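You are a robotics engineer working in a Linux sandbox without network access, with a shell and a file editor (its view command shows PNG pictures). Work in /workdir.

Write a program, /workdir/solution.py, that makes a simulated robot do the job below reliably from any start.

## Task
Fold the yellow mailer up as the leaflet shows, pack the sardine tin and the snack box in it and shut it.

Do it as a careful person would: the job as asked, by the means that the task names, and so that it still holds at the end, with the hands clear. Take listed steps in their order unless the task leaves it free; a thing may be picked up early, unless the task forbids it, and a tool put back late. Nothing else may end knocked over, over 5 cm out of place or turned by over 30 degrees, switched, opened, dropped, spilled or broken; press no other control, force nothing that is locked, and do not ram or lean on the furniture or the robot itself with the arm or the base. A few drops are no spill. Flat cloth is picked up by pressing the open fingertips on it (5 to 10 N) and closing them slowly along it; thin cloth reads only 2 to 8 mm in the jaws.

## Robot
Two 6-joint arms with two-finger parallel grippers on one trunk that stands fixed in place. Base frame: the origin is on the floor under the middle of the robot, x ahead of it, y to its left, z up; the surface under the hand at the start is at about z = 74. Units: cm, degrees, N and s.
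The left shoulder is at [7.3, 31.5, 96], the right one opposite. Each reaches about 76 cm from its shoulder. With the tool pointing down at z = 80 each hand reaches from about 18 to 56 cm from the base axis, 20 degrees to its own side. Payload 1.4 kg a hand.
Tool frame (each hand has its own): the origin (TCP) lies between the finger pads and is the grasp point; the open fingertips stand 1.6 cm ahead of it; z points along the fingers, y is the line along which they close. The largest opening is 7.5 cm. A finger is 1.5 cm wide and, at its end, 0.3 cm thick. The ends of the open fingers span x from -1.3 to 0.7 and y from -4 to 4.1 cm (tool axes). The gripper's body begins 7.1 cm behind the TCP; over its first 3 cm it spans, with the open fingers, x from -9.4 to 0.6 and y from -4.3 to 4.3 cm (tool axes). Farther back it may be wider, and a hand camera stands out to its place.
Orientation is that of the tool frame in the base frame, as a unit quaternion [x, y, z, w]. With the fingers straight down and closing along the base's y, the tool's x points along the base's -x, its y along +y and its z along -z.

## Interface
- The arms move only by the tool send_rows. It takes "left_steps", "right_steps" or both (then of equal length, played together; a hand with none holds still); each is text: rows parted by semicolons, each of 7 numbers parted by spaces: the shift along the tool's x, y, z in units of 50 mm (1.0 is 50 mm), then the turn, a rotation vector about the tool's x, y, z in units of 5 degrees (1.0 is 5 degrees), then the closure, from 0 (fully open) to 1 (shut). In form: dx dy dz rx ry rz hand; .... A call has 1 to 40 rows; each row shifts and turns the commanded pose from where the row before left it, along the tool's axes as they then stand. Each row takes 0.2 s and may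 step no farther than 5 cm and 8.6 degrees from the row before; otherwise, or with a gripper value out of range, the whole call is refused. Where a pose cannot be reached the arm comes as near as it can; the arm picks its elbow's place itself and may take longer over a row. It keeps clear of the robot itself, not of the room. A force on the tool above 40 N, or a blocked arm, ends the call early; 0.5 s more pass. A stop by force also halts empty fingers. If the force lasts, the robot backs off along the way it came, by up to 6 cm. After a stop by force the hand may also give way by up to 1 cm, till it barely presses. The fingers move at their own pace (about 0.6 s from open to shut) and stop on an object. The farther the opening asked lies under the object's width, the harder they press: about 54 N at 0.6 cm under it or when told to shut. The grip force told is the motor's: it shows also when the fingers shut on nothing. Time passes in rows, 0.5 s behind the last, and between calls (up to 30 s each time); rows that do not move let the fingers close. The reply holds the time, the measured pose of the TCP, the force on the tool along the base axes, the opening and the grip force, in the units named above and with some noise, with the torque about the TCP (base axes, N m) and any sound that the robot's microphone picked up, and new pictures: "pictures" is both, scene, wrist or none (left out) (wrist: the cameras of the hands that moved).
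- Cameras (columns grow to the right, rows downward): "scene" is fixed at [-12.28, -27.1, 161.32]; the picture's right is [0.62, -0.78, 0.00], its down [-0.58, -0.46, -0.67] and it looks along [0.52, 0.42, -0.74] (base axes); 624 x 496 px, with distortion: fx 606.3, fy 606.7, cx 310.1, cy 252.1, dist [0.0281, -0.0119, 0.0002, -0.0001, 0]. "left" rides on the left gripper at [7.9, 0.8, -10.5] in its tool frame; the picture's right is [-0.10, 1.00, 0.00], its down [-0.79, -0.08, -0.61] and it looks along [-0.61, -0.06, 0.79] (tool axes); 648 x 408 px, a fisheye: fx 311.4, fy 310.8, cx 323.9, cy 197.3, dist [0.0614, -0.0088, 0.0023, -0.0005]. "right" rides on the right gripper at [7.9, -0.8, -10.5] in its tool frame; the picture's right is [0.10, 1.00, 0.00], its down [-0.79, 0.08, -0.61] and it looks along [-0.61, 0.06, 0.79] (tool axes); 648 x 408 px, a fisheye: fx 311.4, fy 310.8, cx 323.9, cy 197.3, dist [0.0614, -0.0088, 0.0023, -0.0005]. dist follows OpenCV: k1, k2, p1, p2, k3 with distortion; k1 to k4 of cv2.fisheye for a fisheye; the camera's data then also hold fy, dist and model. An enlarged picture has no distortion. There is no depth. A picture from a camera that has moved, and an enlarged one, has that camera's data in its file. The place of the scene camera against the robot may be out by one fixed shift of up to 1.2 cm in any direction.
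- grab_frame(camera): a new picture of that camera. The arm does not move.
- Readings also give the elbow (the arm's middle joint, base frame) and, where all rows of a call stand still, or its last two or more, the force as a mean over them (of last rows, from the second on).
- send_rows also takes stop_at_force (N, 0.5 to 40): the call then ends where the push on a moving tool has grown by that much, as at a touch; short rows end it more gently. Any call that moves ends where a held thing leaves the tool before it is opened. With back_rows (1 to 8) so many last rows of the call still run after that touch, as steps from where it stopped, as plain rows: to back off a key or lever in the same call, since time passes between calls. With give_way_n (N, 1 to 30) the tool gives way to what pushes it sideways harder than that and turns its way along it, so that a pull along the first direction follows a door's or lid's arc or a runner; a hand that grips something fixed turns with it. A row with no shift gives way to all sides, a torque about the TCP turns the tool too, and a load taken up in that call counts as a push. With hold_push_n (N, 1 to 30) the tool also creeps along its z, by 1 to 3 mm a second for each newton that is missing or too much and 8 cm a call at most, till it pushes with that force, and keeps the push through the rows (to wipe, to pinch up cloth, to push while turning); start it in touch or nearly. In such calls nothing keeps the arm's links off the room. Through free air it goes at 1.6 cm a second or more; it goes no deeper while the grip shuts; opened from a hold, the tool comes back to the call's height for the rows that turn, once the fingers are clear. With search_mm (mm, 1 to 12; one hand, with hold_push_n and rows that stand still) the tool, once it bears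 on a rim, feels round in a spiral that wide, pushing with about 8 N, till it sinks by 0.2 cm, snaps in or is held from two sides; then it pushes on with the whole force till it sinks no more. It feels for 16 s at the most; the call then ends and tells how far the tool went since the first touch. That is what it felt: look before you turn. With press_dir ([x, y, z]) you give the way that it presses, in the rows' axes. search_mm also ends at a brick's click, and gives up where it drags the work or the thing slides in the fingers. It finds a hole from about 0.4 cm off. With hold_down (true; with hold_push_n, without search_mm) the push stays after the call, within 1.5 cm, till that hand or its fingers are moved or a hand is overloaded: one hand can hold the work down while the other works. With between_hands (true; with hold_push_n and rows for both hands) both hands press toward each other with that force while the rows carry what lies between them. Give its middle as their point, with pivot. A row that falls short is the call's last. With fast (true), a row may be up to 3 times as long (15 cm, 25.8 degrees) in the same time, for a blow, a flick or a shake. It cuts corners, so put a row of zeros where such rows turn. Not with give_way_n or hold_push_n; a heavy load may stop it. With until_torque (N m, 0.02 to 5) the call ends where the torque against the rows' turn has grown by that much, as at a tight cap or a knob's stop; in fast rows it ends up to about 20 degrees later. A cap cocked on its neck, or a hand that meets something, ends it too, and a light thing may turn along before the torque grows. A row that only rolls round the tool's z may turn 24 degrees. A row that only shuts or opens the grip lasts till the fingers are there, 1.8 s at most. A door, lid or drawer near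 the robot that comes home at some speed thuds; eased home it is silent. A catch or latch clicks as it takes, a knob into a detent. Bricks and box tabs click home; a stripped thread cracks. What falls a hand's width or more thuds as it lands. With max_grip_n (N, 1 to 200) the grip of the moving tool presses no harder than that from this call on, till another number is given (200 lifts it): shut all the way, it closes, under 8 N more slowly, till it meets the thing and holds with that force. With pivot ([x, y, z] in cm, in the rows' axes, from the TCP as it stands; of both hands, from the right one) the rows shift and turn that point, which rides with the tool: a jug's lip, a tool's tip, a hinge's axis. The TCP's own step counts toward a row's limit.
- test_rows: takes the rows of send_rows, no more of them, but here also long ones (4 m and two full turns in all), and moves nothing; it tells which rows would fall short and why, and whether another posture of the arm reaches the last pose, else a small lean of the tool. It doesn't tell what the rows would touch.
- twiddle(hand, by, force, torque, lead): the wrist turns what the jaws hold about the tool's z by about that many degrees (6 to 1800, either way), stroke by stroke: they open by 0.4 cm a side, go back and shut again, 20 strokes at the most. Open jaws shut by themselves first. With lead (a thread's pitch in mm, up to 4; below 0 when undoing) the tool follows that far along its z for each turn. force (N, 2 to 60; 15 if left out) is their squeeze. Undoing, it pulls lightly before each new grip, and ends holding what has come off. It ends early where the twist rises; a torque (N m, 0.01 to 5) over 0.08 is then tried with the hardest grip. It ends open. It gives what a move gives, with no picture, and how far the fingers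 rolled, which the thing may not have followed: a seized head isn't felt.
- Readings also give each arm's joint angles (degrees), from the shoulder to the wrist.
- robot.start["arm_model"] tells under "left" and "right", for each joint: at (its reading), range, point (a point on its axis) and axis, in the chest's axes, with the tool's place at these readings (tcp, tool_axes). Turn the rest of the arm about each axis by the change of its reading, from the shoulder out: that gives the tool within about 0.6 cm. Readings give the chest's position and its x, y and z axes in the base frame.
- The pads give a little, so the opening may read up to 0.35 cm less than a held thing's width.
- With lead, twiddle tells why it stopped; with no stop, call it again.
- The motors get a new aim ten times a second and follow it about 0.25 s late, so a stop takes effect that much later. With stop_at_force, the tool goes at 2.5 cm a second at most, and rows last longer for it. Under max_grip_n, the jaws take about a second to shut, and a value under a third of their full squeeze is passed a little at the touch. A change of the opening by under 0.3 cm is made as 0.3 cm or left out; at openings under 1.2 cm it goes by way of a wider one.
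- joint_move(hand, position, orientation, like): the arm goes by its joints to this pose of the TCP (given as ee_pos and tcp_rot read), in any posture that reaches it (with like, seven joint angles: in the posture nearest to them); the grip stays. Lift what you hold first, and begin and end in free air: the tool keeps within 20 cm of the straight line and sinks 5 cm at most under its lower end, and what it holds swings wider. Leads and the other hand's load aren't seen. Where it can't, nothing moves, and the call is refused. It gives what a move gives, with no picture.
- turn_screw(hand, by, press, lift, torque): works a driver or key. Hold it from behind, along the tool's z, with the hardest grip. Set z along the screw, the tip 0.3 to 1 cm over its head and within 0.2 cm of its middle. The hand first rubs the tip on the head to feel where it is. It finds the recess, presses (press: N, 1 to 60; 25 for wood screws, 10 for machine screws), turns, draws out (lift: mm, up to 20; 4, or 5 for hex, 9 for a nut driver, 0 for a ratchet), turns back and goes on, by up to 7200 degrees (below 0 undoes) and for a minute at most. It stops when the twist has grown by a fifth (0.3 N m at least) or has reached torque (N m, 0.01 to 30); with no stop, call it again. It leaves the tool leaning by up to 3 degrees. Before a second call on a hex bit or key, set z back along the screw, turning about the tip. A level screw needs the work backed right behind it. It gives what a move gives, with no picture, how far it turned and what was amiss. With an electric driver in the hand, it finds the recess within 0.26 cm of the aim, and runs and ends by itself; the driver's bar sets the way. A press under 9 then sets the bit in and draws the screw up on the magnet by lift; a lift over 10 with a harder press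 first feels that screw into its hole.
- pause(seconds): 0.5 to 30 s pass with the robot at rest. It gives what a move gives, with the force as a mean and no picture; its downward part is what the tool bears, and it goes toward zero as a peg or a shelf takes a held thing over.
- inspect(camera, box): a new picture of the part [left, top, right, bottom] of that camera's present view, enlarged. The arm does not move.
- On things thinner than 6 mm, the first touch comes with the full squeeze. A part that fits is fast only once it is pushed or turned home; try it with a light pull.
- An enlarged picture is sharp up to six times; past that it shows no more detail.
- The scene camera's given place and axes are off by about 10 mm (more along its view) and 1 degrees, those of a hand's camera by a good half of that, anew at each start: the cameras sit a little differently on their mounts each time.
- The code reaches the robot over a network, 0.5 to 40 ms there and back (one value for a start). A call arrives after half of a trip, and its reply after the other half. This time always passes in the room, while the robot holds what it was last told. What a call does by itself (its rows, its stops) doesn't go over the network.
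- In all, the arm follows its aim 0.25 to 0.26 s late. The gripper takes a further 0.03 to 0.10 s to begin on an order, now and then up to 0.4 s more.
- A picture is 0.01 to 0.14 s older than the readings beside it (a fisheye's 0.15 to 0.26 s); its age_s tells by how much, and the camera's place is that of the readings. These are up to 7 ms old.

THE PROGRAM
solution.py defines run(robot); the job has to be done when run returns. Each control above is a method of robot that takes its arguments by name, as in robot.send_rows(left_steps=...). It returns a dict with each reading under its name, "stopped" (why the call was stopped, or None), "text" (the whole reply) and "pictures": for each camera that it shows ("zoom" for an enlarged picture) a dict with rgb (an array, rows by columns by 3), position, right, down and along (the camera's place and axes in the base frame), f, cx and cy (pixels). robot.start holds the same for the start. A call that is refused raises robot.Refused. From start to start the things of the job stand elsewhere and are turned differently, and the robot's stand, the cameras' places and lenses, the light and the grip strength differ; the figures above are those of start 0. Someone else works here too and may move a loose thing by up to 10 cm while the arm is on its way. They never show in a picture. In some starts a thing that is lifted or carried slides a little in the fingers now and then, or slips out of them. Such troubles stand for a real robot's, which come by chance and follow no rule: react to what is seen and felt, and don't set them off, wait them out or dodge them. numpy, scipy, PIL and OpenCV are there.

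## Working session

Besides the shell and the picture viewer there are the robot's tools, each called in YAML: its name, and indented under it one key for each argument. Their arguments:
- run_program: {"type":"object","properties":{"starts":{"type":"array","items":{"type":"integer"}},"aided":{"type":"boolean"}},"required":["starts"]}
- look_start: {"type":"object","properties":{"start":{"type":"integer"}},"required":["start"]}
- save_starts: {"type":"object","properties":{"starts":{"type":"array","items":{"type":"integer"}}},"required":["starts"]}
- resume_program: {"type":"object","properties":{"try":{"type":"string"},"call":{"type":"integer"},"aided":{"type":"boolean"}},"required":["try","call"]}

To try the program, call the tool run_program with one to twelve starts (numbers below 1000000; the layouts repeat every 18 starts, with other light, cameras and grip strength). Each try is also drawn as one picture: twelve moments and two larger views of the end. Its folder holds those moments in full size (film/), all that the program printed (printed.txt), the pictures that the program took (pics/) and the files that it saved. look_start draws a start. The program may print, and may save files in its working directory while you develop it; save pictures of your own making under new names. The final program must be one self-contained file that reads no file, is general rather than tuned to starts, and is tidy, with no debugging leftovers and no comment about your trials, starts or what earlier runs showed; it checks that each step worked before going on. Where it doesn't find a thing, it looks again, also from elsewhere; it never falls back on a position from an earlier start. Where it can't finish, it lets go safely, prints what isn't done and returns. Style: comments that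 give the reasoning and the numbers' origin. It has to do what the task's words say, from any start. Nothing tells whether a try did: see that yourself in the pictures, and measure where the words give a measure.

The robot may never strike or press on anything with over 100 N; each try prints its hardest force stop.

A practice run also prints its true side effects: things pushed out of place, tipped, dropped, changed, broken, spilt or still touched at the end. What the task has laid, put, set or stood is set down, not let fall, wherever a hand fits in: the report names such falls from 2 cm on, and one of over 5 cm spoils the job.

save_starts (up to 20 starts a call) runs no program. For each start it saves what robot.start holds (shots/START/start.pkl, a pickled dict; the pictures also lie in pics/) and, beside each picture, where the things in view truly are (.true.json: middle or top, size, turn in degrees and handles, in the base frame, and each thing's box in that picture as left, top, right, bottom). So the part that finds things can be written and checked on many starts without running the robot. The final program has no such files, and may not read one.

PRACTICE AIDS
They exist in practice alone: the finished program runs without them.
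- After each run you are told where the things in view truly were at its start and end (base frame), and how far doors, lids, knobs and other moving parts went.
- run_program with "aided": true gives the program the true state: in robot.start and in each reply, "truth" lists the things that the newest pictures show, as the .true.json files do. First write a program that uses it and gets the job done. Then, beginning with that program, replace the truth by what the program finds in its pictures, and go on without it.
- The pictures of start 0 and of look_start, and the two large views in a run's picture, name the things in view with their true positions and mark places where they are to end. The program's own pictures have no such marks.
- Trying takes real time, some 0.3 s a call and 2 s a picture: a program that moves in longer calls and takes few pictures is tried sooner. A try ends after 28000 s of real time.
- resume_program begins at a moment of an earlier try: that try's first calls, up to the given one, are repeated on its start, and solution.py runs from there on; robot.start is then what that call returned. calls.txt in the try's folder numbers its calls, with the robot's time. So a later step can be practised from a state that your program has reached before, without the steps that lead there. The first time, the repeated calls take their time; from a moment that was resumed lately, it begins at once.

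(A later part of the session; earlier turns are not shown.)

run_program:
  starts: [129,130,137,138,139,140]
  aided: true

```text
start 129: the program ran to its end; ended at 1026 s after 689 calls; force stops 2, the hardest at 40 N; side effects: none; picture: runs/116_start129/film.png
truly, at the start (base frame, cm): yellow mailer middle [28.6, -4.1, 74.1], turned -79.0 degrees; sardine tin middle [58.8, 21.6, 75.0], turned 63.0 degrees; yellow mailer inside top [28.9, -4.1, 74.3], turned -79.0 degrees; snack box middle [46.9, -27.2, 75.0], turned 46.0 degrees; yellow mailer left back ear middle [35.1, 10.2, 74.1], turned to 0.0 degrees (shut 90.0, open 0.0); yellow mailer left outer wall middle [25.9, 9.1, 74.1], turned to 0.0 degrees (shut 90.0, open 0.0); yellow mailer left wall top middle [25.2, 12.5, 74.1], turned to 0.0 degrees (shut 90.0, open 0.0); yellow mailer right wall top middle [31.9, -20.8, 74.1], turned to 0.0 degrees (shut 90.0, open 0.0); yellow mailer left inner wall middle [24.6, 15.9, 74.1], turned to 0.0 degrees (shut 90.0, open 0.0); yellow mailer right outer wall middle [31.2, -17.4, 74.1], turned to 0.0 degrees (shut 90.0, open 0.0); yellow mailer left lid wing middle [44.5, 10.8, 74.1], turned to 0.0 degrees (shut 90.0, open 0.0); yellow mailer right inner wall middle [32.5, -24.2, 74.1], turned to 0.0 degrees (shut 90.0, open 0.0); yellow mailer back wall middle [37.7, -2.3, 74.1], turned to -0.0 degrees (shut 90.0, open 0.0); yellow mailer right back ear middle [40.0, -14.8, 74.1], turned to 0.0 degrees (shut 90.0, open 0.0); yellow mailer right front ear middle [22.1, -18.4, 74.1], turned to -0.0 degrees (shut 90.0, open 0.0); yellow mailer left front ear middle [17.1, 6.6, 74.1], turned to -0.0 degrees (shut 90.0, open 0.0)
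truly, at the end (base frame, cm): saltine stack middle [45.2, 43.2, 78.3], turned -83.0 degrees; tomato paste can middle [45.2, 52.0, 78.3], turned -83.0 degrees; salsa jar middle [54.0, 43.2, 78.0], turned -97.0 degrees; saltine stack middle [54.0, 52.0, 78.3], turned -97.0 degrees; yellow mailer right wall top middle [39.5, -13.1, 80.5], turned to 90.1 degrees (shut 90.0, open 0.0); drying sachet pack middle [49.2, -56.0, 79.2], turned -83.0 degrees; yellow mailer right outer wall middle [39.4, -13.4, 77.3], turned to 89.6 degrees (shut 90.0, open 0.0); yellow mailer right inner wall middle [39.6, -12.7, 77.3], turned to 89.3 degrees (shut 90.0, open 0.0); yellow mailer left wall top middle [42.4, 6.8, 80.5], turned to 90.4 degrees (shut 90.0, open 0.0); yellow mailer left front ear middle [39.0, 7.2, 77.2], turned to 89.5 degrees (shut 90.0, open 0.0); tomato paste can middle [62.8, 43.2, 78.3], turned -97.0 degrees; yellow mailer left outer wall middle [42.5, 7.1, 77.3], turned to 89.6 degrees (shut 90.0, open 0.0); bag clip pack middle [57.2, -53.5, 79.2], turned -86.0 degrees; yellow mailer left inner wall middle [42.4, 6.4, 77.3], turned to 89.0 degrees (shut 90.0, open 0.0); yellow mailer left lid wing middle [42.3, 5.8, 77.9], turned to 93.2 degrees (shut 90.0, open 0.0); salsa jar middle [62.8, 52.0, 78.0], turned -83.0 degrees
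truly, parts that move: yellow mailer left back ear turns from 90 (shut) to 0 (open) degrees: 0 at the start, -1.2 to 153.6 on the way, 89.6 at the end; yellow mailer left outer wall turns from 90 (shut) to 0 (open) degrees: 0 at the start, 0 to 90.4 on the way, 89.6 at the end; yellow mailer left wall top turns from 90 (shut) to 0 (open) degrees: 0 at the start, 0 to 98.9 on the way, 90.4 at the end; yellow mailer right wall top turns from 90 (shut) to 0 (open) degrees: 0 at the start, 0 to 90.4 on the way, 90.1 at the end; yellow mailer left inner wall turns from 90 (shut) to 0 (open) degrees: 0 at the start, 0 to 108 on the way, 89 at the end; yellow mailer right outer wall turns from 90 (shut) to 0 (open) degrees: 0 at the start, 0 to 90.4 on the way, 89.6 at the end; yellow mailer left lid wing turns from 90 (shut) to 0 (open) degrees: 0 at the start, -1.4 to 159.7 on the way, 93.2 at the end; yellow mailer right inner wall turns from 90 (shut) to 0 (open) degrees: 0 at the start, 0 to 110.4 on the way, 89.3 at the end
Trying to raise the front wall: stopped in row 13 (left hand): the force on the tool passed its limit at 40 N (the readings are from after the stop); the commanded pose is now the measured one.
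Trying to raise the front wall: stopped in row 12 (left hand): the force on the tool passed its limit at 40 N (the readings are from after the stop); the commanded pose is now the measured one.

start 130: the program ran to its end; ended at 958 s after 664 calls; force stops 0; side effects: none; picture: runs/116_start130/film.png
truly, at the start (base frame, cm): yellow mailer middle [34.2, -0.4, 74.2], turned -88.0 degrees; sardine tin middle [45.8, 15.1, 75.3], turned -86.0 degrees; yellow mailer inside top [34.6, -0.3, 74.3], turned -88.0 degrees; snack box middle [53.3, -36.1, 75.0], turned -92.0 degrees; tomato paste can middle [45.2, 47.0, 78.3], turned -83.0 degrees; saltine stack middle [45.2, 38.2, 78.3], turned -83.0 degrees; saltine stack middle [54.0, 47.0, 78.3], turned -97.0 degrees; salsa jar middle [54.0, 38.2, 78.0], turned -97.0 degrees; storage caddy middle [51.2, 64.5, 77.0], turned -90.0 degrees; salsa jar middle [62.8, 47.0, 78.0], turned -83.0 degrees; tomato paste can middle [62.8, 38.2, 78.3], turned -97.0 degrees; drying sachet pack middle [49.2, -61.0, 79.2], turned -83.0 degrees; yellow mailer left inner wall middle [33.3, 20.0, 74.2], turned to -0.0 degrees (shut 90.0, open 0.0); yellow mailer left wall top middle [33.5, 16.6, 74.2], turned to -0.0 degrees (shut 90.0, open 0.0); yellow mailer right inner wall middle [35.1, -20.8, 74.2], turned to 0.0 degrees (shut 90.0, open 0.0); bag clip pack middle [57.2, -58.5, 79.2], turned -86.0 degrees
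truly, at the end (base frame, cm): saltine stack middle [45.2, 38.2, 78.3], turned -83.0 degrees; tomato paste can middle [45.2, 47.0, 78.3], turned -83.0 degrees; salsa jar middle [54.0, 38.2, 78.0], turned -97.0 degrees; yellow mailer right wall top middle [39.0, -12.7, 80.4], turned to 90.8 degrees (shut 90.0, open 0.0); saltine stack middle [54.0, 47.0, 78.3], turned -97.0 degrees; yellow mailer right outer wall middle [39.0, -13.0, 77.3], turned to 89.6 degrees (shut 90.0, open 0.0); yellow mailer right inner wall middle [39.1, -12.3, 77.3], turned to 88.5 degrees (shut 90.0, open 0.0); drying sachet pack middle [49.2, -61.0, 79.2], turned -83.0 degrees; yellow mailer left wall top middle [41.4, 7.2, 80.5], turned to 89.7 degrees (shut 90.0, open 0.0); yellow mailer left front ear middle [37.9, 7.6, 77.2], turned to 89.5 degrees (shut 90.0, open 0.0); yellow mailer left outer wall middle [41.4, 7.6, 77.3], turned to 89.6 degrees (shut 90.0, open 0.0); tomato paste can middle [62.8, 38.2, 78.3], turned -97.0 degrees; yellow mailer left inner wall middle [41.3, 6.9, 77.4], turned to 89.6 degrees (shut 90.0, open 0.0); yellow mailer left lid wing middle [41.3, 6.3, 77.9], turned to 93.0 degrees (shut 90.0, open 0.0); salsa jar middle [62.8, 47.0, 78.0], turned -83.0 degrees; bag clip pack middle [57.2, -58.5, 79.2], turned -86.0 degrees
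truly, parts that move: yellow mailer left inner wall turns from 90 (shut) to 0 (open) degrees: -0 at the start, -0 to 107 on the way, 89.6 at the end; yellow mailer left wall top turns from 90 (shut) to 0 (open) degrees: -0 at the start, -0 to 99.6 on the way, 89.7 at the end; yellow mailer right inner wall turns from 90 (shut) to 0 (open) degrees: 0 at the start, 0 to 108.6 on the way, 88.5 at the end; yellow mailer right wall top turns from 90 (shut) to 0 (open) degrees: 0 at the start, 0 to 91.1 on the way, 90.8 at the end; yellow mailer right outer wall turns from 90 (shut) to 0 (open) degrees: 0 at the start, 0 to 90.4 on the way, 89.6 at the end; yellow mailer right front ear turns from 90 (shut) to 0 (open) degrees: 0 at the start, 0 to 160.6 on the way, 89.5 at the end; yellow mailer left outer wall turns from 90 (shut) to 0 (open) degrees: -0 at the start, -0.1 to 90.4 on the way, 89.6 at the end; yellow mailer left front ear turns from 90 (shut) to 0 (open) degrees: -0 at the start, -0 to 158.8 on the way, 89.5 at the end

start 137: the program ran to its end; ended at 987 s after 687 calls; force stops 0; side effects: none; picture: runs/116_start137/film.png
truly, at the start (base frame, cm): yellow mailer middle [45.5, 16.3, 74.2], turned -136.0 degrees; sardine tin middle [49.7, 37.9, 75.0], turned -22.0 degrees; yellow mailer inside top [45.8, 16.0, 74.3], turned -136.0 degrees; snack box middle [25.4, -26.3, 75.0], turned 37.0 degrees; yellow mailer right inner wall middle [30.9, 2.0, 74.2], turned to -0.0 degrees (shut 90.0, open 0.0); yellow mailer right wall top middle [33.4, 4.4, 74.2], turned to -0.0 degrees (shut 90.0, open 0.0); yellow mailer right outer wall middle [35.9, 6.8, 74.2], turned to 0.0 degrees (shut 90.0, open 0.0); tomato paste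 can middle [45.2, 62.0, 78.3], turned -83.0 degrees; saltine stack middle [45.2, 53.2, 78.3], turned -83.0 degrees; yellow mailer right back ear middle [42.8, 0.8, 74.2], turned to -0.0 degrees (shut 90.0, open 0.0); yellow mailer right front ear middle [30.0, 13.9, 74.2], turned to -0.0 degrees (shut 90.0, open 0.0); yellow mailer right lid wing middle [50.2, -5.1, 74.2], turned to -0.0 degrees (shut 90.0, open 0.0); saltine stack middle [54.0, 62.0, 78.3], turned -97.0 degrees; salsa jar middle [54.0, 53.2, 78.0], turned -97.0 degrees; yellow mailer back wall middle [52.0, 9.6, 74.2], turned to 0.0 degrees (shut 90.0, open 0.0); yellow mailer front wall middle [39.0, 22.9, 74.2], turned to -0.0 degrees (shut 90.0, open 0.0)
truly, at the end (base frame, cm): drying sachet pack middle [49.2, -46.0, 79.2], turned -83.0 degrees; saltine stack middle [45.2, 53.2, 78.3], turned -83.0 degrees; yellow mailer right wall top middle [38.9, -11.5, 80.5], turned to 89.6 degrees (shut 90.0, open 0.0); bag clip pack middle [57.2, -43.5, 79.2], turned -86.0 degrees; yellow mailer right outer wall middle [38.8, -11.8, 77.3], turned to 89.6 degrees (shut 90.0, open 0.0); tomato paste can middle [45.2, 62.0, 78.3], turned -83.0 degrees; salsa jar middle [54.0, 53.2, 78.0], turned -97.0 degrees; yellow mailer right inner wall middle [38.9, -11.1, 77.4], turned to 89.7 degrees (shut 90.0, open 0.0); yellow mailer left wall top middle [41.0, 8.5, 80.5], turned to 90.0 degrees (shut 90.0, open 0.0); yellow mailer left outer wall middle [41.1, 8.8, 77.3], turned to 89.6 degrees (shut 90.0, open 0.0); yellow mailer left inner wall middle [41.0, 8.1, 77.3], turned to 89.3 degrees (shut 90.0, open 0.0); yellow mailer left lid wing middle [41.0, 7.6, 77.9], turned to 92.1 degrees (shut 90.0, open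 0.0); crossbar middle [45.2, -65.0, 75.2], turned -90.0 degrees; saltine stack middle [54.0, 62.0, 78.3], turned -97.0 degrees; jar label pack middle [65.2, -46.0, 79.2], turned -96.0 degrees; tomato paste can middle [62.8, 53.2, 78.3], turned -97.0 degrees
truly, parts that move: yellow mailer right inner wall turns from 90 (shut) to 0 (open) degrees: -0 at the start, -0.1 to 112.7 on the way, 89.7 at the end; yellow mailer right wall top turns from 90 (shut) to 0 (open) degrees: -0 at the start, -0 to 90 on the way, 89.6 at the end; yellow mailer right outer wall turns from 90 (shut) to 0 (open) degrees: 0 at the start, 0 to 90.4 on the way, 89.6 at the end; yellow mailer right back ear turns from 90 (shut) to 0 (open) degrees: -0 at the start, -11.2 to 153.5 on the way, 89.6 at the end; yellow mailer right front ear turns from 90 (shut) to 0 (open) degrees: -0 at the start, -0 to 159.5 on the way, 89.5 at the end; yellow mailer right lid wing turns from 90 (shut) to 0 (open) degrees: -0 at the start, -0 to 157.2 on the way, 91.3 at the end; yellow mailer back wall turns from 90 (shut) to 0 (open) degrees: 0 at the start, 0 to 141.3 on the way, 90.9 at the end; yellow mailer front wall turns from 90 (shut) to 0 (open) degrees: -0 at the start, -0 to 115.8 on the way, 89.4 at the end

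start 138: the program ran to its end; ended at 976 s after 663 calls; force stops 0; side effects: none; picture: runs/116_start138/film.png
truly, at the start (base frame, cm): yellow mailer middle [33.7, -1.3, 74.1], turned -67.0 degrees; sardine tin middle [43.9, 23.3, 75.2], turned 142.0 degrees; yellow mailer inside top [34.1, -1.2, 74.3], turned -67.0 degrees; snack box middle [55.3, -25.0, 75.0], turned 114.0 degrees; yellow mailer left wall top middle [27.0, 14.3, 74.1], turned to -0.0 degrees (shut 90.0, open 0.0); yellow mailer left inner wall middle [25.6, 17.4, 74.1], turned to -0.0 degrees (shut 90.0, open 0.0); yellow mailer left outer wall middle [28.4, 11.1, 74.1], turned to -0.0 degrees (shut 90.0, open 0.0); yellow mailer left back ear middle [37.1, 14.0, 74.1], turned to 0.0 degrees (shut 90.0, open 0.0); drying sachet pack middle [49.2, -56.0, 79.2], turned -83.0 degrees; yellow mailer left front ear middle [20.2, 6.7, 74.1], turned to -0.0 degrees (shut 90.0, open 0.0); yellow mailer left lid wing middle [46.2, 16.6, 74.1], turned to -0.0 degrees (shut 90.0, open 0.0); yellow mailer back wall middle [42.3, 2.4, 74.1], turned to -0.0 degrees (shut 90.0, open 0.0); bag clip pack middle [57.2, -53.5, 79.2], turned -86.0 degrees; crossbar middle [45.2, -75.0, 75.2], turned -90.0 degrees; yellow mailer front wall middle [25.2, -5.0, 74.1], turned to 0.0 degrees (shut 90.0, open 0.0); yellow mailer lid middle [50.7, 6.0, 74.1], turned to -0.0 degrees (shut 90.0, open 0.0)
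truly, at the end (base frame, cm): saltine stack middle [45.2, 43.2, 78.3], turned -83.0 degrees; tomato paste can middle [45.2, 52.0, 78.3], turned -83.0 degrees; salsa jar middle [54.0, 43.2, 78.0], turned -97.0 degrees; drying sachet pack middle [49.2, -56.0, 79.2], turned -83.0 degrees; saltine stack middle [54.0, 52.0, 78.3], turned -97.0 degrees; yellow mailer right wall top middle [40.2, -13.4, 80.4], turned to 90.4 degrees (shut 90.0, open 0.0); yellow mailer right outer wall middle [40.2, -13.7, 77.3], turned to 89.6 degrees (shut 90.0, open 0.0); yellow mailer right inner wall middle [40.3, -13.0, 77.3], turned to 88.9 degrees (shut 90.0, open 0.0); tomato paste can middle [62.8, 43.2, 78.3], turned -97.0 degrees; yellow mailer left wall top middle [43.1, 6.4, 80.5], turned to 89.8 degrees (shut 90.0, open 0.0); bag clip pack middle [57.2, -53.5, 79.2], turned -86.0 degrees; yellow mailer left outer wall middle [43.2, 6.8, 77.3], turned to 89.6 degrees (shut 90.0, open 0.0); yellow mailer left lid wing middle [43.0, 5.5, 77.9], turned to 92.5 degrees (shut 90.0, open 0.0); salsa jar middle [62.8, 52.0, 78.0], turned -83.0 degrees; yellow mailer lid middle [41.7, -3.5, 80.2], turned to 91.1 degrees (shut 90.0, open 0.0); yellow mailer front wall middle [35.5, -2.6, 77.3], turned to 89.3 degrees (shut 90.0, open 0.0)
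truly, parts that move: yellow mailer left wall top turns from 90 (shut) to 0 (open) degrees: -0 at the start, -0 to 99.1 on the way, 89.8 at the end; yellow mailer left inner wall turns from 90 (shut) to 0 (open) degrees: -0 at the start, -0 to 104.8 on the way, 89.5 at the end; yellow mailer left outer wall turns from 90 (shut) to 0 (open) degrees: -0 at the start, -0 to 90.4 on the way, 89.6 at the end; yellow mailer left back ear turns from 90 (shut) to 0 (open) degrees: 0 at the start, -1.2 to 161.6 on the way, 89.5 at the end; yellow mailer left front ear turns from 90 (shut) to 0 (open) degrees: -0 at the start, -0 to 159.9 on the way, 89.5 at the end; yellow mailer left lid wing turns from 90 (shut) to 0 (open) degrees: -0 at the start, -0.4 to 165.5 on the way, 92.5 at the end; yellow mailer back wall turns from 90 (shut) to 0 (open) degrees: -0 at the start, -0 to 142.4 on the way, 91.1 at the end; yellow mailer front wall turns from 90 (shut) to 0 (open) degrees: 0 at the start, 0 to 116.8 on the way, 89.3 at the end

start 139: the program ran to its end; ended at 960 s after 659 calls; force stops 0; side effects: none; picture: runs/116_start139/film.png
truly, at the start (base frame, cm): yellow mailer middle [43.0, 4.7, 74.1], turned -115.0 degrees; sardine tin middle [59.8, 37.2, 75.0], turned -148.0 degrees; yellow mailer inside top [43.4, 4.5, 74.3], turned -115.0 degrees; snack box middle [44.6, -26.7, 75.0], turned 133.0 degrees; yellow mailer right inner wall middle [34.5, -13.9, 74.1], turned to 0.0 degrees (shut 90.0, open 0.0); yellow mailer right wall top middle [35.9, -10.8, 74.1], turned to 0.0 degrees (shut 90.0, open 0.0); yellow mailer right outer wall middle [37.4, -7.6, 74.1], turned to 0.0 degrees (shut 90.0, open 0.0); yellow mailer right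 front ear middle [29.4, -3.1, 74.1], turned to -0.0 degrees (shut 90.0, open 0.0); yellow mailer right back ear middle [46.0, -10.8, 74.1], turned to 0.0 degrees (shut 90.0, open 0.0); yellow mailer front wall middle [34.6, 8.5, 74.1], turned to 0.0 degrees (shut 90.0, open 0.0); yellow mailer right lid wing middle [55.1, -13.6, 74.1], turned to 0.0 degrees (shut 90.0, open 0.0); yellow mailer back wall middle [51.5, 0.8, 74.1], turned to -0.0 degrees (shut 90.0, open 0.0); yellow mailer lid middle [59.8, -3.1, 74.1], turned to -0.0 degrees (shut 90.0, open 0.0); saltine stack middle [60.2, 48.2, 78.3], turned -83.0 degrees; yellow mailer left front ear middle [40.0, 20.1, 74.1], turned to -0.0 degrees (shut 90.0, open 0.0); tomato paste can middle [60.2, 57.0, 78.3], turned -83.0 degrees
truly, at the end (base frame, cm): yellow mailer right wall top middle [40.1, -10.8, 80.5], turned to 90.0 degrees (shut 90.0, open 0.0); yellow mailer right outer wall middle [40.1, -11.2, 77.3], turned to 89.6 degrees (shut 90.0, open 0.0); yellow mailer right inner wall middle [40.1, -10.4, 77.4], turned to 89.4 degrees (shut 90.0, open 0.0); yellow mailer left wall top middle [41.4, 9.2, 80.5], turned to 89.7 degrees (shut 90.0, open 0.0); saltine stack middle [60.2, 48.2, 78.3], turned -83.0 degrees; yellow mailer left outer wall middle [41.4, 9.5, 77.3], turned to 89.6 degrees (shut 90.0, open 0.0); yellow mailer left inner wall middle [41.3, 8.8, 77.4], turned to 89.7 degrees (shut 90.0, open 0.0); yellow mailer left lid wing middle [41.3, 8.3, 77.9], turned to 91.9 degrees (shut 90.0, open 0.0); tomato paste can middle [60.2, 57.0, 78.3], turned -83.0 degrees; drying sachet pack middle [64.2, -51.0, 79.2], turned -83.0 degrees; yellow mailer lid middle [40.8, -0.8, 80.2], turned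 to 91.1 degrees (shut 90.0, open 0.0); yellow mailer front wall middle [34.5, -0.4, 77.3], turned to 89.3 degrees (shut 90.0, open 0.0); yellow mailer tuck flap middle [34.9, -0.5, 77.2], turned to 88.5 degrees (shut 90.0, open 0.0); yellow mailer back wall middle [46.8, -1.2, 77.3], turned to 91.1 degrees (shut 90.0, open 0.0); salsa jar middle [69.0, 48.2, 78.0], turned -97.0 degrees
truly, parts that move: yellow mailer right inner wall turns from 90 (shut) to 0 (open) degrees: 0 at the start, 0 to 111.9 on the way, 89.4 at the end; yellow mailer right wall top turns from 90 (shut) to 0 (open) degrees: 0 at the start, 0 to 90.6 on the way, 90 at the end; yellow mailer right outer wall turns from 90 (shut) to 0 (open) degrees: 0 at the start, 0 to 90.4 on the way, 89.6 at the end; yellow mailer right front ear turns from 90 (shut) to 0 (open) degrees: -0 at the start, -0 to 158.1 on the way, 89.5 at the end; yellow mailer right back ear turns from 90 (shut) to 0 (open) degrees: 0 at the start, -9 to 154.9 on the way, 89.6 at the end; yellow mailer front wall turns from 90 (shut) to 0 (open) degrees: 0 at the start, 0 to 117.4 on the way, 89.3 at the end; yellow mailer right lid wing turns from 90 (shut) to 0 (open) degrees: 0 at the start, 0 to 161.2 on the way, 94.3 at the end; yellow mailer back wall turns from 90 (shut) to 0 (open) degrees: -0 at the start, -0.2 to 140.3 on the way, 91.1 at the end

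start 140: the program ran to its end; ended at 1022 s after 710 calls; force stops 0; side effects: none; picture: runs/116_start140/film.png
truly, at the start (base frame, cm): yellow mailer middle [42.3, -24.5, 74.1], turned -81.0 degrees; sardine tin middle [32.7, 20.1, 75.0], turned -96.0 degrees; yellow mailer inside top [42.7, -24.5, 74.3], turned -81.0 degrees; snack box middle [64.4, -41.6, 75.0], turned -166.0 degrees; yellow mailer front wall middle [33.2, -26.0, 74.1], turned to 0.0 degrees (shut 90.0, open 0.0); yellow mailer right front ear middle [35.2, -38.5, 74.1], turned to -0.0 degrees (shut 90.0, open 0.0); yellow mailer left inner wall middle [39.1, -4.4, 74.1], turned to 0.0 degrees (shut 90.0, open 0.0); yellow mailer left wall top middle [39.7, -7.7, 74.1], turned to 0.0 degrees (shut 90.0, open 0.0); yellow mailer left front ear middle [31.3, -13.4, 74.1], turned to -0.0 degrees (shut 90.0, open 0.0); yellow mailer left outer wall middle [40.2, -11.2, 74.1], turned to 0.0 degrees (shut 90.0, open 0.0); yellow mailer right outer wall middle [44.4, -37.9, 74.1], turned to 0.0 degrees (shut 90.0, open 0.0); yellow mailer right wall top middle [44.9, -41.3, 74.1], turned to 0.0 degrees (shut 90.0, open 0.0); yellow mailer right inner wall middle [45.5, -44.7, 74.1], turned to 0.0 degrees (shut 90.0, open 0.0); yellow mailer back wall middle [51.5, -23.1, 74.1], turned to -0.0 degrees (shut 90.0, open 0.0); yellow mailer left back ear middle [49.4, -10.5, 74.1], turned to 0.0 degrees (shut 90.0, open 0.0); yellow mailer right back ear middle [53.3, -35.7, 74.1], turned to 0.0 degrees (shut 90.0, open 0.0)
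truly, at the end (base frame, cm): tomato paste can middle [50.2, 42.0, 78.3], turned -83.0 degrees; saltine stack middle [50.2, 33.2, 78.3], turned -83.0 degrees; yellow mailer right wall top middle [40.6, -11.6, 80.5], turned to 88.9 degrees (shut 90.0, open 0.0); yellow mailer right outer wall middle [40.6, -11.9, 77.3], turned to 89.6 degrees (shut 90.0, open 0.0); yellow mailer right inner wall middle [40.7, -11.2, 77.4], turned to 90.5 degrees (shut 90.0, open 0.0); saltine stack middle [59.0, 42.0, 78.3], turned -97.0 degrees; salsa jar middle [59.0, 33.2, 78.0], turned -97.0 degrees; yellow mailer left wall top middle [42.3, 8.4, 80.5], turned to 89.7 degrees (shut 90.0, open 0.0); yellow mailer left outer wall middle [42.4, 8.7, 77.3], turned to 89.6 degrees (shut 90.0, open 0.0); yellow mailer left inner wall middle [42.3, 8.0, 77.4], turned to 89.6 degrees (shut 90.0, open 0.0); yellow mailer left lid wing middle [42.3, 7.5, 77.9], turned to 90.9 degrees (shut 90.0, open 0.0); storage caddy middle [56.2, 59.5, 77.0], turned -90.0 degrees; yellow mailer lid middle [41.5, -1.6, 80.2], turned to 91.1 degrees (shut 90.0, open 0.0); drying sachet pack middle [54.2, -66.0, 79.2], turned -83.0 degrees; yellow mailer front wall middle [35.3, -1.1, 77.3], turned to 89.3 degrees (shut 90.0, open 0.0); yellow mailer tuck flap middle [35.6, -1.1, 77.2], turned to 88.5 degrees (shut 90.0, open 0.0)
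truly, parts that move: yellow mailer front wall turns from 90 (shut) to 0 (open) degrees: 0 at the start, 0 to 116.1 on the way, 89.3 at the end; yellow mailer right front ear turns from 90 (shut) to 0 (open) degrees: -0 at the start, -0 to 158.7 on the way, 89.5 at the end; yellow mailer left inner wall turns from 90 (shut) to 0 (open) degrees: 0 at the start, 0 to 109.8 on the way, 89.6 at the end; yellow mailer left wall top turns from 90 (shut) to 0 (open) degrees: 0 at the start, -0.1 to 99.6 on the way, 89.7 at the end; yellow mailer left front ear turns from 90 (shut) to 0 (open) degrees: -0 at the start, -0 to 152.4 on the way, 89.5 at the end; yellow mailer left outer wall turns from 90 (shut) to 0 (open) degrees: 0 at the start, 0 to 90.4 on the way, 89.6 at the end; yellow mailer right outer wall turns from 90 (shut) to 0 (open) degrees: 0 at the start, 0 to 90.4 on the way, 89.6 at the end; yellow mailer right wall top turns from 90 (shut) to 0 (open) degrees: 0 at the start, 0 to 89.2 on the way, 88.9 at the end
Trying to pack the snack box: stopped in row 9 (left hand): the held thing left the tool; the commanded pose is now the measured one.
```

```bash
cd /workdir; dev/sm 116 129 130 137 138 139 140 | grep -v "SURVEY\|ROOM\|JOINT" | cut -c1-130; W=200 dev/lg 116 140 | sed -n '/SAVED 12/,/SAVED 13/p' | cut -c1-170
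```

```text
== 129
TROUBLE raise the front wall | stopped in row 13 (left hand): the force on the tool passed its limit at 40 N (the readings are fro
TROUBLE raise the front wall | stopped in row 12 (left hand): the force on the tool passed its limit at 40 N (the readings are fro
  MEASURE err(-0.74,0.20,-0.6) prior(-0.4,-0.2,0) back 80>82.9/83.5 83 0.61
SHOWN 35
SHOWN 39
  MEASURE err(-0.11,0.04,-0.2) prior(-0.1,0.1,1) lid -1>0.2/-0.4 tuck 0>4.9/-1.0 122 0.64
DONE
END lW93 rW94 t 1026
== 130
SHOWN 34
SHOWN 42
DONE
END lW93 rW94 t 958
== 137
SHOWN 34
SHOWN 40
  MEASURE err(-0.02,0.01,-0.6) prior(-0.0,-0.0,0) lid -0>0.9/-0.3 tuck 0>9.8/-0.0 153 0.67
  MEASURE err(-0.18,-0.06,-0.9) prior(-0.0,0.0,-1) lid 1>3.5/1.6 tuck 41>46.3/39.7 129 0.55
DONE
END  t 987
== 138
  MEASURE err(-0.15,0.08,-0.1) prior(0.6,0.2,-1) front 73>72.5/66.6 164 0.88
  MEASURE err(-0.20,-0.00,-0.2) prior(-0.1,0.1,-0) front 73>72.5/66.6 173 0.92
SHOWN 34
SHOWN 38
  MEASURE err(-0.23,0.01,-0.6) prior(-0.0,0.1,-0) lid 0>1.2/-0.2 tuck 0>6.5/-0.3 143 0.65
DONE
END rW95 t 976
== 139
  MEASURE err(0.08,-0.02,-0.2) prior(0.8,-0.2,-1) front 61>61.5/67.0 172 0.83
  MEASURE err(-0.09,-0.13,-0.3) prior(0.1,-0.0,-0) front 61>61.5/67.0 182 0.86
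SHOWN 33
SHOWN 44
  MEASURE err(-0.29,0.14,-0.2) prior(-0.3,0.2,0) lid 1>4.2/1.4 tuck 41>48.0/38.5 135 0.61
DONE
END rW94 t 960
== 140
SHOWN 34
TROUBLE pack the snack box | stopped in row 9 (left hand): the held thing left the tool; the commanded pose is now the measured on
SHOWN 41
  MEASURE err(-0.25,0.04,0.3) prior(-0.1,0.2,1) lid -0>0.9/-0.5 tuck 0>6.1/-0.0 123 0.66
DONE
END  t 1022
SAVED 12 502
#503 locate:1078 t745 L(-4.8,8.8,20.4) o7.45 | BW89 FW90 rW6 dM(0.3,0.0,-0)
  MEASURE err(-0.28,-0.06,-0.0) prior(-0.3,-0.0,0) lid -1>-1.0/-1.5 116 0.64 
#507 pick:1602 t751 L(-9.5,61.0,7.4)e(-0.7,-0.4,0.2) o7.45 | FW90 rW6 dM(0.3,0.1,0)
#510 pick:1602 t753 L(-5.0,61.2,4.3)e(-0.3,0.0,0.2) o7.45 | rW6 dM(0.3,0.1,0)
#516 look_out:1020 t760 L(-10.1,70.4,25.2) o7.45 | BW89 FW90 rW6 dM(0.3,0.1,0)
#520 pick:1602 t764 L(-10.1,61.3,7.1)e(-0.4,-0.0,0.0) o7.45 | FW90 rW6 dM(0.3,0.1,0)
#523 pick:1602 t766 L(-4.6,61.2,4.3) o7.45 | rW6 dM(0.3,0.1,0)
#526 pick:1611 t768 L(-2.3,61.0,3.9)e(-0.1,-0.1,0.4) o7.45 | rW6 dM(0.3,0.1,0)
#527 pick:1611 t769 L(-2.2,61.4,3.7) o7.45 | rW6 dM(0.3,0.1,0)
#528 pick:1611 t769 L(-2.3,61.3,3.5) o7.45 | rW6 dM(0.3,0.1,0)
#529 pick:1612 t771 L(0.1,60.9,0.8) o7.45 | rW6 dM(0.3,0.1,0)
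#530 pick:1612 t771 L(0.2,61.0,0.9) o7.45 | rW6 dM(0.3,0.1,0)
#532 jaws t774 L(0.1,61.1,0.9) o5.08 | rW6 dM(0.3,0.1,0)
#533 deliver:1631 t778 L(-1.2,50.3,5.0) o2.14 | rW6 dM(0.3,0.1,0) sna[38.5, 51.9, 75.0],164 stopped in row 9 (left hand): the held thing left the tool; the commanded pose
#534 jaws t779 L(-1.3,50.3,4.9) o5.87 | rW6 dM(0.3,0.1,0)
#535 release:1621 t780 L(-1.3,50.3,13.2) o5.87 | rW6 dM(0.3,0.1,0)
TROUBLE pack the snack box | stopped in row 9 (left hand): the held thing left the tool; the commanded pose is now the measured one ['pack:1682', 'deliver:1631']
#536 jaws t781 L(-1.3,50.3,13.3) o7.47 | rW6 dM(0.3,0.1,0)
#537 withdraw:1739 t784 L(-8.5,54.5,26.2) o7.47 | FW90 rW6 dM(0.3,0.1,0)
  JOINT 539 left 786.2 [ 0.07 -0.02  0.16]
#540 locate:1078 t788 L(-5.2,8.6,20.2)e(-0.3,-0.1,-0.1) o7.47 | BW89 FW90 rW6 dM(0.3,0.1,0)
  MEASURE err(-0.23,-0.12,-0.0) prior(-0.3,-0.1,-0) lid -1>-0.9/-1.5 121 0.67 
#544 pick:1602 t794 L(-5.8,53.5,10.4) o7.47 | rW6 dM(0.2,0.1,0)
#547 pick:1602 t796 L(-3.7,55.9,11.5) o7.47 | rW6 dM(0.2,0.1,0)
#550 pick:1602 t798 L(-2.3,55.3,6.0) o7.47 | rW6 dM(0.2,0.1,0)
#553 pick:1611 t800 L(-0.8,55.0,4.1) o7.47 | rW6 dM(0.2,0.1,0)
#554 pick:1612 t801 L(-1.0,55.0,0.6) o7.47 | rW6 dM(0.2,0.1,0)
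#555 pick:1612 t802 L(-0.9,54.8,0.5) o7.47 | rW6 dM(0.2,0.1,0)
#557 jaws t805 L(-0.9,54.7,0.4) o5.08 | rW6 dM(0.2,0.1,0)
#558 deliver:1631 t812 L(-0.3,-0.0,8.8)F(-5,5,-1) o5.08 | BW89 FW90 dM(0.2,0.1,0) sna[40.4, -3.0, 83.5],91
#559 deliver:1632 t813 L(-0.2,-0.1,8.8) o5.08 | BW89 FW90 dM(0.2,0.1,0)
#560 deliver:1632 t814 L(-0.0,-0.1,8.9) o5.08 | BW89 FW90 dM(0.2,0.1,0)
#561 deliver:1633 t815 L(0.1,0.1,3.6)F(6,-7,-0) o5.08 | BW89 FW90 dM(0.2,0.1,0) sna[40.7, -2.8, 78.2],91
#562 deliver:1633 t816 L(-0.1,0.1,3.6)F(6,-6,-2) o5.08 | BW89 FW90 dM(0.2,0.1,0)
#563 deliver:1634 t817 L(-0.2,0.2,2.7) o5.08 | BW89 FW90 dM(0.2,0.1,0)
#564 jaws t818 L(-0.1,0.2,2.2)e(-0.1,0.2,-0.4) o5.89 | BW89 FW90 dM(0.2,0.1,0)
#565 release:1621 t820 L(-0.0,0.1,10.9) o5.89 | BW89 FW90 rW6 dM(0.2,0.1,0)
#566 pack:1683 t822 L(-2.1,27.2,13.8) o2.97 |  dM(0.2,0.1,0)
#567 locate:1078 t824 L(-5.1,8.7,20.2) o7.5 | BW89 FW90 rW6 dM(0.2,0.1,0)
  MEASURE err(-0.21,-0.10,0.2) prior(-0.2,-0.1,-0) lid -1>-1.0/-1.5 120 0.67 
SHOWN 41
SAVED 13 569
```

run_program:
  starts: [141,142,143,144,145,146,147,148,149,150,151,152]
  aided: true

```text
start 141: the program ran to its end; ended at 973 s after 693 calls; force stops 0; side effects: none; picture: runs/117_start141/film.png
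truly, at the start (base frame, cm): yellow mailer middle [41.2, 0.2, 74.1], turned -81.0 degrees; sardine tin middle [54.1, 31.5, 75.0], turned -29.0 degrees; yellow mailer inside top [41.6, 0.2, 74.3], turned -81.0 degrees; snack box middle [59.5, -28.3, 75.0], turned 142.0 degrees; saltine stack middle [50.2, 48.2, 78.3], turned -83.0 degrees; tomato paste can middle [50.2, 57.0, 78.3], turned -83.0 degrees; saltine stack middle [59.0, 57.0, 78.3], turned -97.0 degrees; salsa jar middle [59.0, 48.2, 78.0], turned -97.0 degrees; drying sachet pack middle [54.2, -51.0, 79.2], turned -83.0 degrees; storage caddy middle [56.2, 74.5, 77.0], turned -90.0 degrees; yellow mailer left inner wall middle [38.1, 20.4, 74.1], turned to 0.0 degrees (shut 90.0, open 0.0); tomato paste can middle [67.8, 48.2, 78.3], turned -97.0 degrees; salsa jar middle [67.8, 57.0, 78.0], turned -83.0 degrees; yellow mailer right inner wall middle [44.4, -20.0, 74.1], turned to 0.0 degrees (shut 90.0, open 0.0); yellow mailer left wall top middle [38.6, 17.0, 74.1], turned to 0.0 degrees (shut 90.0, open 0.0); yellow mailer right front ear middle [34.1, -13.8, 74.1], turned to -0.0 degrees (shut 90.0, open 0.0)
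truly, at the end (base frame, cm): saltine stack middle [50.2, 48.2, 78.3], turned -83.0 degrees; tomato paste can middle [50.2, 57.0, 78.3], turned -83.0 degrees; yellow mailer right wall top middle [40.2, -11.5, 80.5], turned to 89.1 degrees (shut 90.0, open 0.0); drying sachet pack middle [54.2, -51.0, 79.2], turned -83.0 degrees; yellow mailer right outer wall middle [40.2, -11.9, 77.3], turned to 89.6 degrees (shut 90.0, open 0.0); yellow mailer right inner wall middle [40.3, -11.2, 77.4], turned to 90.3 degrees (shut 90.0, open 0.0); yellow mailer right lid wing middle [40.3, -10.6, 77.9], turned to 93.3 degrees (shut 90.0, open 0.0); salsa jar middle [59.0, 48.2, 78.0], turned -97.0 degrees; yellow mailer left wall top middle [42.0, 8.4, 80.5], turned to 90.1 degrees (shut 90.0, open 0.0); yellow mailer left outer wall middle [42.1, 8.7, 77.3], turned to 89.6 degrees (shut 90.0, open 0.0); yellow mailer left inner wall middle [42.0, 8.0, 77.3], turned to 89.2 degrees (shut 90.0, open 0.0); yellow mailer left lid wing middle [42.0, 7.4, 77.9], turned to 95.3 degrees (shut 90.0, open 0.0); saltine stack middle [59.0, 57.0, 78.3], turned -97.0 degrees; bag clip pack middle [62.2, -48.5, 79.2], turned -86.0 degrees; yellow mailer lid middle [41.2, -1.6, 80.2], turned to 91.1 degrees (shut 90.0, open 0.0); yellow mailer front wall middle [35.0, -1.0, 77.3], turned to 89.3 degrees (shut 90.0, open 0.0)
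truly, parts that move: yellow mailer left inner wall turns from 90 (shut) to 0 (open) degrees: 0 at the start, 0 to 109.6 on the way, 89.2 at the end; yellow mailer right inner wall turns from 90 (shut) to 0 (open) degrees: 0 at the start, 0 to 110 on the way, 90.3 at the end; yellow mailer left wall top turns from 90 (shut) to 0 (open) degrees: 0 at the start, 0 to 99.6 on the way, 90.1 at the end; yellow mailer right front ear turns from 90 (shut) to 0 (open) degrees: -0 at the start, -0 to 156.9 on the way, 89.5 at the end; yellow mailer right wall top turns from 90 (shut) to 0 (open) degrees: 0 at the start, 0 to 89.8 on the way, 89.1 at the end; yellow mailer right outer wall turns from 90 (shut) to 0 (open) degrees: 0 at the start, 0 to 90.4 on the way, 89.6 at the end; yellow mailer left outer wall turns from 90 (shut) to 0 (open) degrees: 0 at the start, 0 to 90.4 on the way, 89.6 at the end; yellow mailer left front ear turns from 90 (shut) to 0 (open) degrees: -0 at the start, -0 to 155.6 on the way, 89.5 at the end
Trying to lay the sardine tin aside: stopped in row 9 (left hand): the held thing left the tool; the commanded pose is now the measured one.

start 142: the program ran to its end; ended at 952 s after 658 calls; force stops 0; side effects: none; picture: runs/117_start142/film.png
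truly, at the start (base frame, cm): yellow mailer middle [31.9, 8.2, 74.1], turned -116.0 degrees; sardine tin middle [52.9, 29.9, 75.0], turned -66.0 degrees; yellow mailer inside top [32.3, 8.1, 74.3], turned -116.0 degrees; snack box middle [56.2, -22.5, 75.0], turned 56.0 degrees; drying sachet pack middle [49.2, -51.0, 79.2], turned -83.0 degrees; tomato paste can middle [45.2, 57.0, 78.3], turned -83.0 degrees; saltine stack middle [45.2, 48.2, 78.3], turned -83.0 degrees; bag clip pack middle [57.2, -48.5, 79.2], turned -86.0 degrees; saltine stack middle [54.0, 57.0, 78.3], turned -97.0 degrees; crossbar middle [45.2, -70.0, 75.2], turned -90.0 degrees; salsa jar middle [54.0, 48.2, 78.0], turned -97.0 degrees; jar label pack middle [65.2, -51.0, 79.2], turned -96.0 degrees; storage caddy middle [51.2, 74.5, 77.0], turned -90.0 degrees; salsa jar middle [62.8, 57.0, 78.0], turned -83.0 degrees; yellow mailer left inner wall middle [40.9, 26.6, 74.1], turned to 0.0 degrees (shut 90.0, open 0.0); tomato paste can middle [62.8, 48.2, 78.3], turned -97.0 degrees
truly, at the end (base frame, cm): saltine stack middle [45.2, 48.2, 78.3], turned -83.0 degrees; drying sachet pack middle [49.2, -51.0, 79.2], turned -83.0 degrees; tomato paste can middle [45.2, 57.0, 78.3], turned -83.0 degrees; salsa jar middle [54.0, 48.2, 78.0], turned -97.0 degrees; yellow mailer right wall top middle [39.6, -11.9, 80.5], turned to 88.0 degrees (shut 90.0, open 0.0); yellow mailer right outer wall middle [39.5, -12.2, 77.3], turned to 89.6 degrees (shut 90.0, open 0.0); yellow mailer right inner wall middle [39.6, -11.5, 77.4], turned to 91.3 degrees (shut 90.0, open 0.0); bag clip pack middle [57.2, -48.5, 79.2], turned -86.0 degrees; saltine stack middle [54.0, 57.0, 78.3], turned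 -97.0 degrees; yellow mailer left wall top middle [41.5, 8.1, 80.5], turned to 90.0 degrees (shut 90.0, open 0.0); yellow mailer left outer wall middle [41.5, 8.4, 77.3], turned to 89.6 degrees (shut 90.0, open 0.0); yellow mailer left inner wall middle [41.4, 7.7, 77.4], turned to 89.4 degrees (shut 90.0, open 0.0); yellow mailer left lid wing middle [41.4, 7.1, 77.9], turned to 94.6 degrees (shut 90.0, open 0.0); tomato paste can middle [62.8, 48.2, 78.3], turned -97.0 degrees; yellow mailer lid middle [40.6, -1.9, 80.2], turned to 91.2 degrees (shut 90.0, open 0.0); crossbar middle [45.2, -70.0, 75.2], turned -90.0 degrees
truly, parts that move: yellow mailer left inner wall turns from 90 (shut) to 0 (open) degrees: 0 at the start, 0 to 108.6 on the way, 89.4 at the end; yellow mailer right inner wall turns from 90 (shut) to 0 (open) degrees: 0 at the start, 0 to 111.9 on the way, 91.3 at the end; yellow mailer right lid wing turns from 90 (shut) to 0 (open) degrees: 0 at the start, 0 to 159.1 on the way, 92.8 at the end; yellow mailer right back ear turns from 90 (shut) to 0 (open) degrees: 0 at the start, -11.7 to 151.6 on the way, 89.6 at the end; yellow mailer right wall top turns from 90 (shut) to 0 (open) degrees: 0 at the start, 0 to 89.1 on the way, 88 at the end; yellow mailer left wall top turns from 90 (shut) to 0 (open) degrees: 0 at the start, 0 to 99.1 on the way, 90 at the end; yellow mailer left front ear turns from 90 (shut) to 0 (open) degrees: -0 at the start, -0 to 161.3 on the way, 89.5 at the end; yellow mailer left outer wall turns from 90 (shut) to 0 (open) degrees: 0 at the start, 0 to 90.4 on the way, 89.6 at the end

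start 143: the program ran to its end; ended at 1013 s after 695 calls; force stops 1, the hardest at 40 N; side effects: none; picture: runs/117_start143/film.png
truly, at the start (base frame, cm): yellow mailer middle [42.3, -5.6, 74.1], turned -123.0 degrees; sardine tin middle [36.0, 34.5, 75.0], turned 97.0 degrees; yellow mailer inside top [42.6, -5.8, 74.3], turned -123.0 degrees; snack box middle [49.1, -30.4, 75.2], turned -89.0 degrees; yellow mailer right front ear middle [27.7, -11.4, 74.1], turned to -0.0 degrees (shut 90.0, open 0.0); yellow mailer right outer wall middle [35.0, -17.0, 74.1], turned to -0.0 degrees (shut 90.0, open 0.0); yellow mailer right wall top middle [33.1, -19.9, 74.1], turned to 0.0 degrees (shut 90.0, open 0.0); saltine stack middle [50.2, 48.2, 78.3], turned -83.0 degrees; yellow mailer front wall middle [34.5, -0.6, 74.1], turned to 0.0 degrees (shut 90.0, open 0.0); yellow mailer right inner wall middle [31.3, -22.8, 74.1], turned to 0.0 degrees (shut 90.0, open 0.0); tomato paste can middle [50.2, 57.0, 78.3], turned -83.0 degrees; yellow mailer right back ear middle [43.1, -21.3, 74.1], turned to 0.0 degrees (shut 90.0, open 0.0); yellow mailer back wall middle [50.1, -10.6, 74.1], turned to 0.0 degrees (shut 90.0, open 0.0); salsa jar middle [59.0, 48.2, 78.0], turned -97.0 degrees; saltine stack middle [59.0, 57.0, 78.3], turned -97.0 degrees; yellow mailer left front ear middle [41.4, 10.1, 74.1], turned to -0.0 degrees (shut 90.0, open 0.0)
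truly, at the end (base frame, cm): saltine stack middle [50.2, 48.2, 78.3], turned -83.0 degrees; yellow mailer right wall top middle [37.9, -11.8, 80.5], turned to 89.6 degrees (shut 90.0, open 0.0); tomato paste can middle [50.2, 57.0, 78.3], turned -83.0 degrees; yellow mailer right outer wall middle [37.8, -12.2, 77.3], turned to 89.6 degrees (shut 90.0, open 0.0); drying sachet pack middle [54.2, -51.0, 79.2], turned -83.0 degrees; yellow mailer right inner wall middle [37.9, -11.5, 77.4], turned to 89.7 degrees (shut 90.0, open 0.0); yellow mailer left wall top middle [40.6, 8.0, 80.5], turned to 90.0 degrees (shut 90.0, open 0.0); salsa jar middle [59.0, 48.2, 78.0], turned -97.0 degrees; yellow mailer left outer wall middle [40.6, 8.3, 77.3], turned to 89.6 degrees (shut 90.0, open 0.0); yellow mailer left inner wall middle [40.5, 7.6, 77.3], turned to 89.3 degrees (shut 90.0, open 0.0); yellow mailer left lid wing middle [40.5, 7.0, 77.9], turned to 94.3 degrees (shut 90.0, open 0.0); saltine stack middle [59.0, 57.0, 78.3], turned -97.0 degrees; bag clip pack middle [62.2, -48.5, 79.2], turned -86.0 degrees; yellow mailer lid middle [39.3, -1.9, 80.2], turned to 91.2 degrees (shut 90.0, open 0.0); yellow mailer front wall middle [33.1, -1.1, 77.3], turned to 89.3 degrees (shut 90.0, open 0.0); yellow mailer tuck flap middle [33.4, -1.1, 77.2], turned to 88.4 degrees (shut 90.0, open 0.0)
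truly, parts that move: yellow mailer right front ear turns from 90 (shut) to 0 (open) degrees: -0 at the start, -0 to 159.1 on the way, 89.5 at the end; yellow mailer right outer wall turns from 90 (shut) to 0 (open) degrees: -0 at the start, -0 to 90.4 on the way, 89.6 at the end; yellow mailer right wall top turns from 90 (shut) to 0 (open) degrees: 0 at the start, 0 to 90.3 on the way, 89.6 at the end; yellow mailer front wall turns from 90 (shut) to 0 (open) degrees: 0 at the start, 0 to 115.8 on the way, 89.3 at the end; yellow mailer right inner wall turns from 90 (shut) to 0 (open) degrees: 0 at the start, 0 to 111.9 on the way, 89.7 at the end; yellow mailer right back ear turns from 90 (shut) to 0 (open) degrees: 0 at the start, -12.6 to 158 on the way, 89.6 at the end; yellow mailer back wall turns from 90 (shut) to 0 (open) degrees: 0 at the start, 0 to 142 on the way, 91 at the end; yellow mailer left front ear turns from 90 (shut) to 0 (open) degrees: -0 at the start, -0 to 157.9 on the way, 89.5 at the end
Trying to raise the front wall: stopped in row 10 (left hand): the force on the tool passed its limit at 40 N (the readings are from after the stop); the commanded pose is now the measured one.

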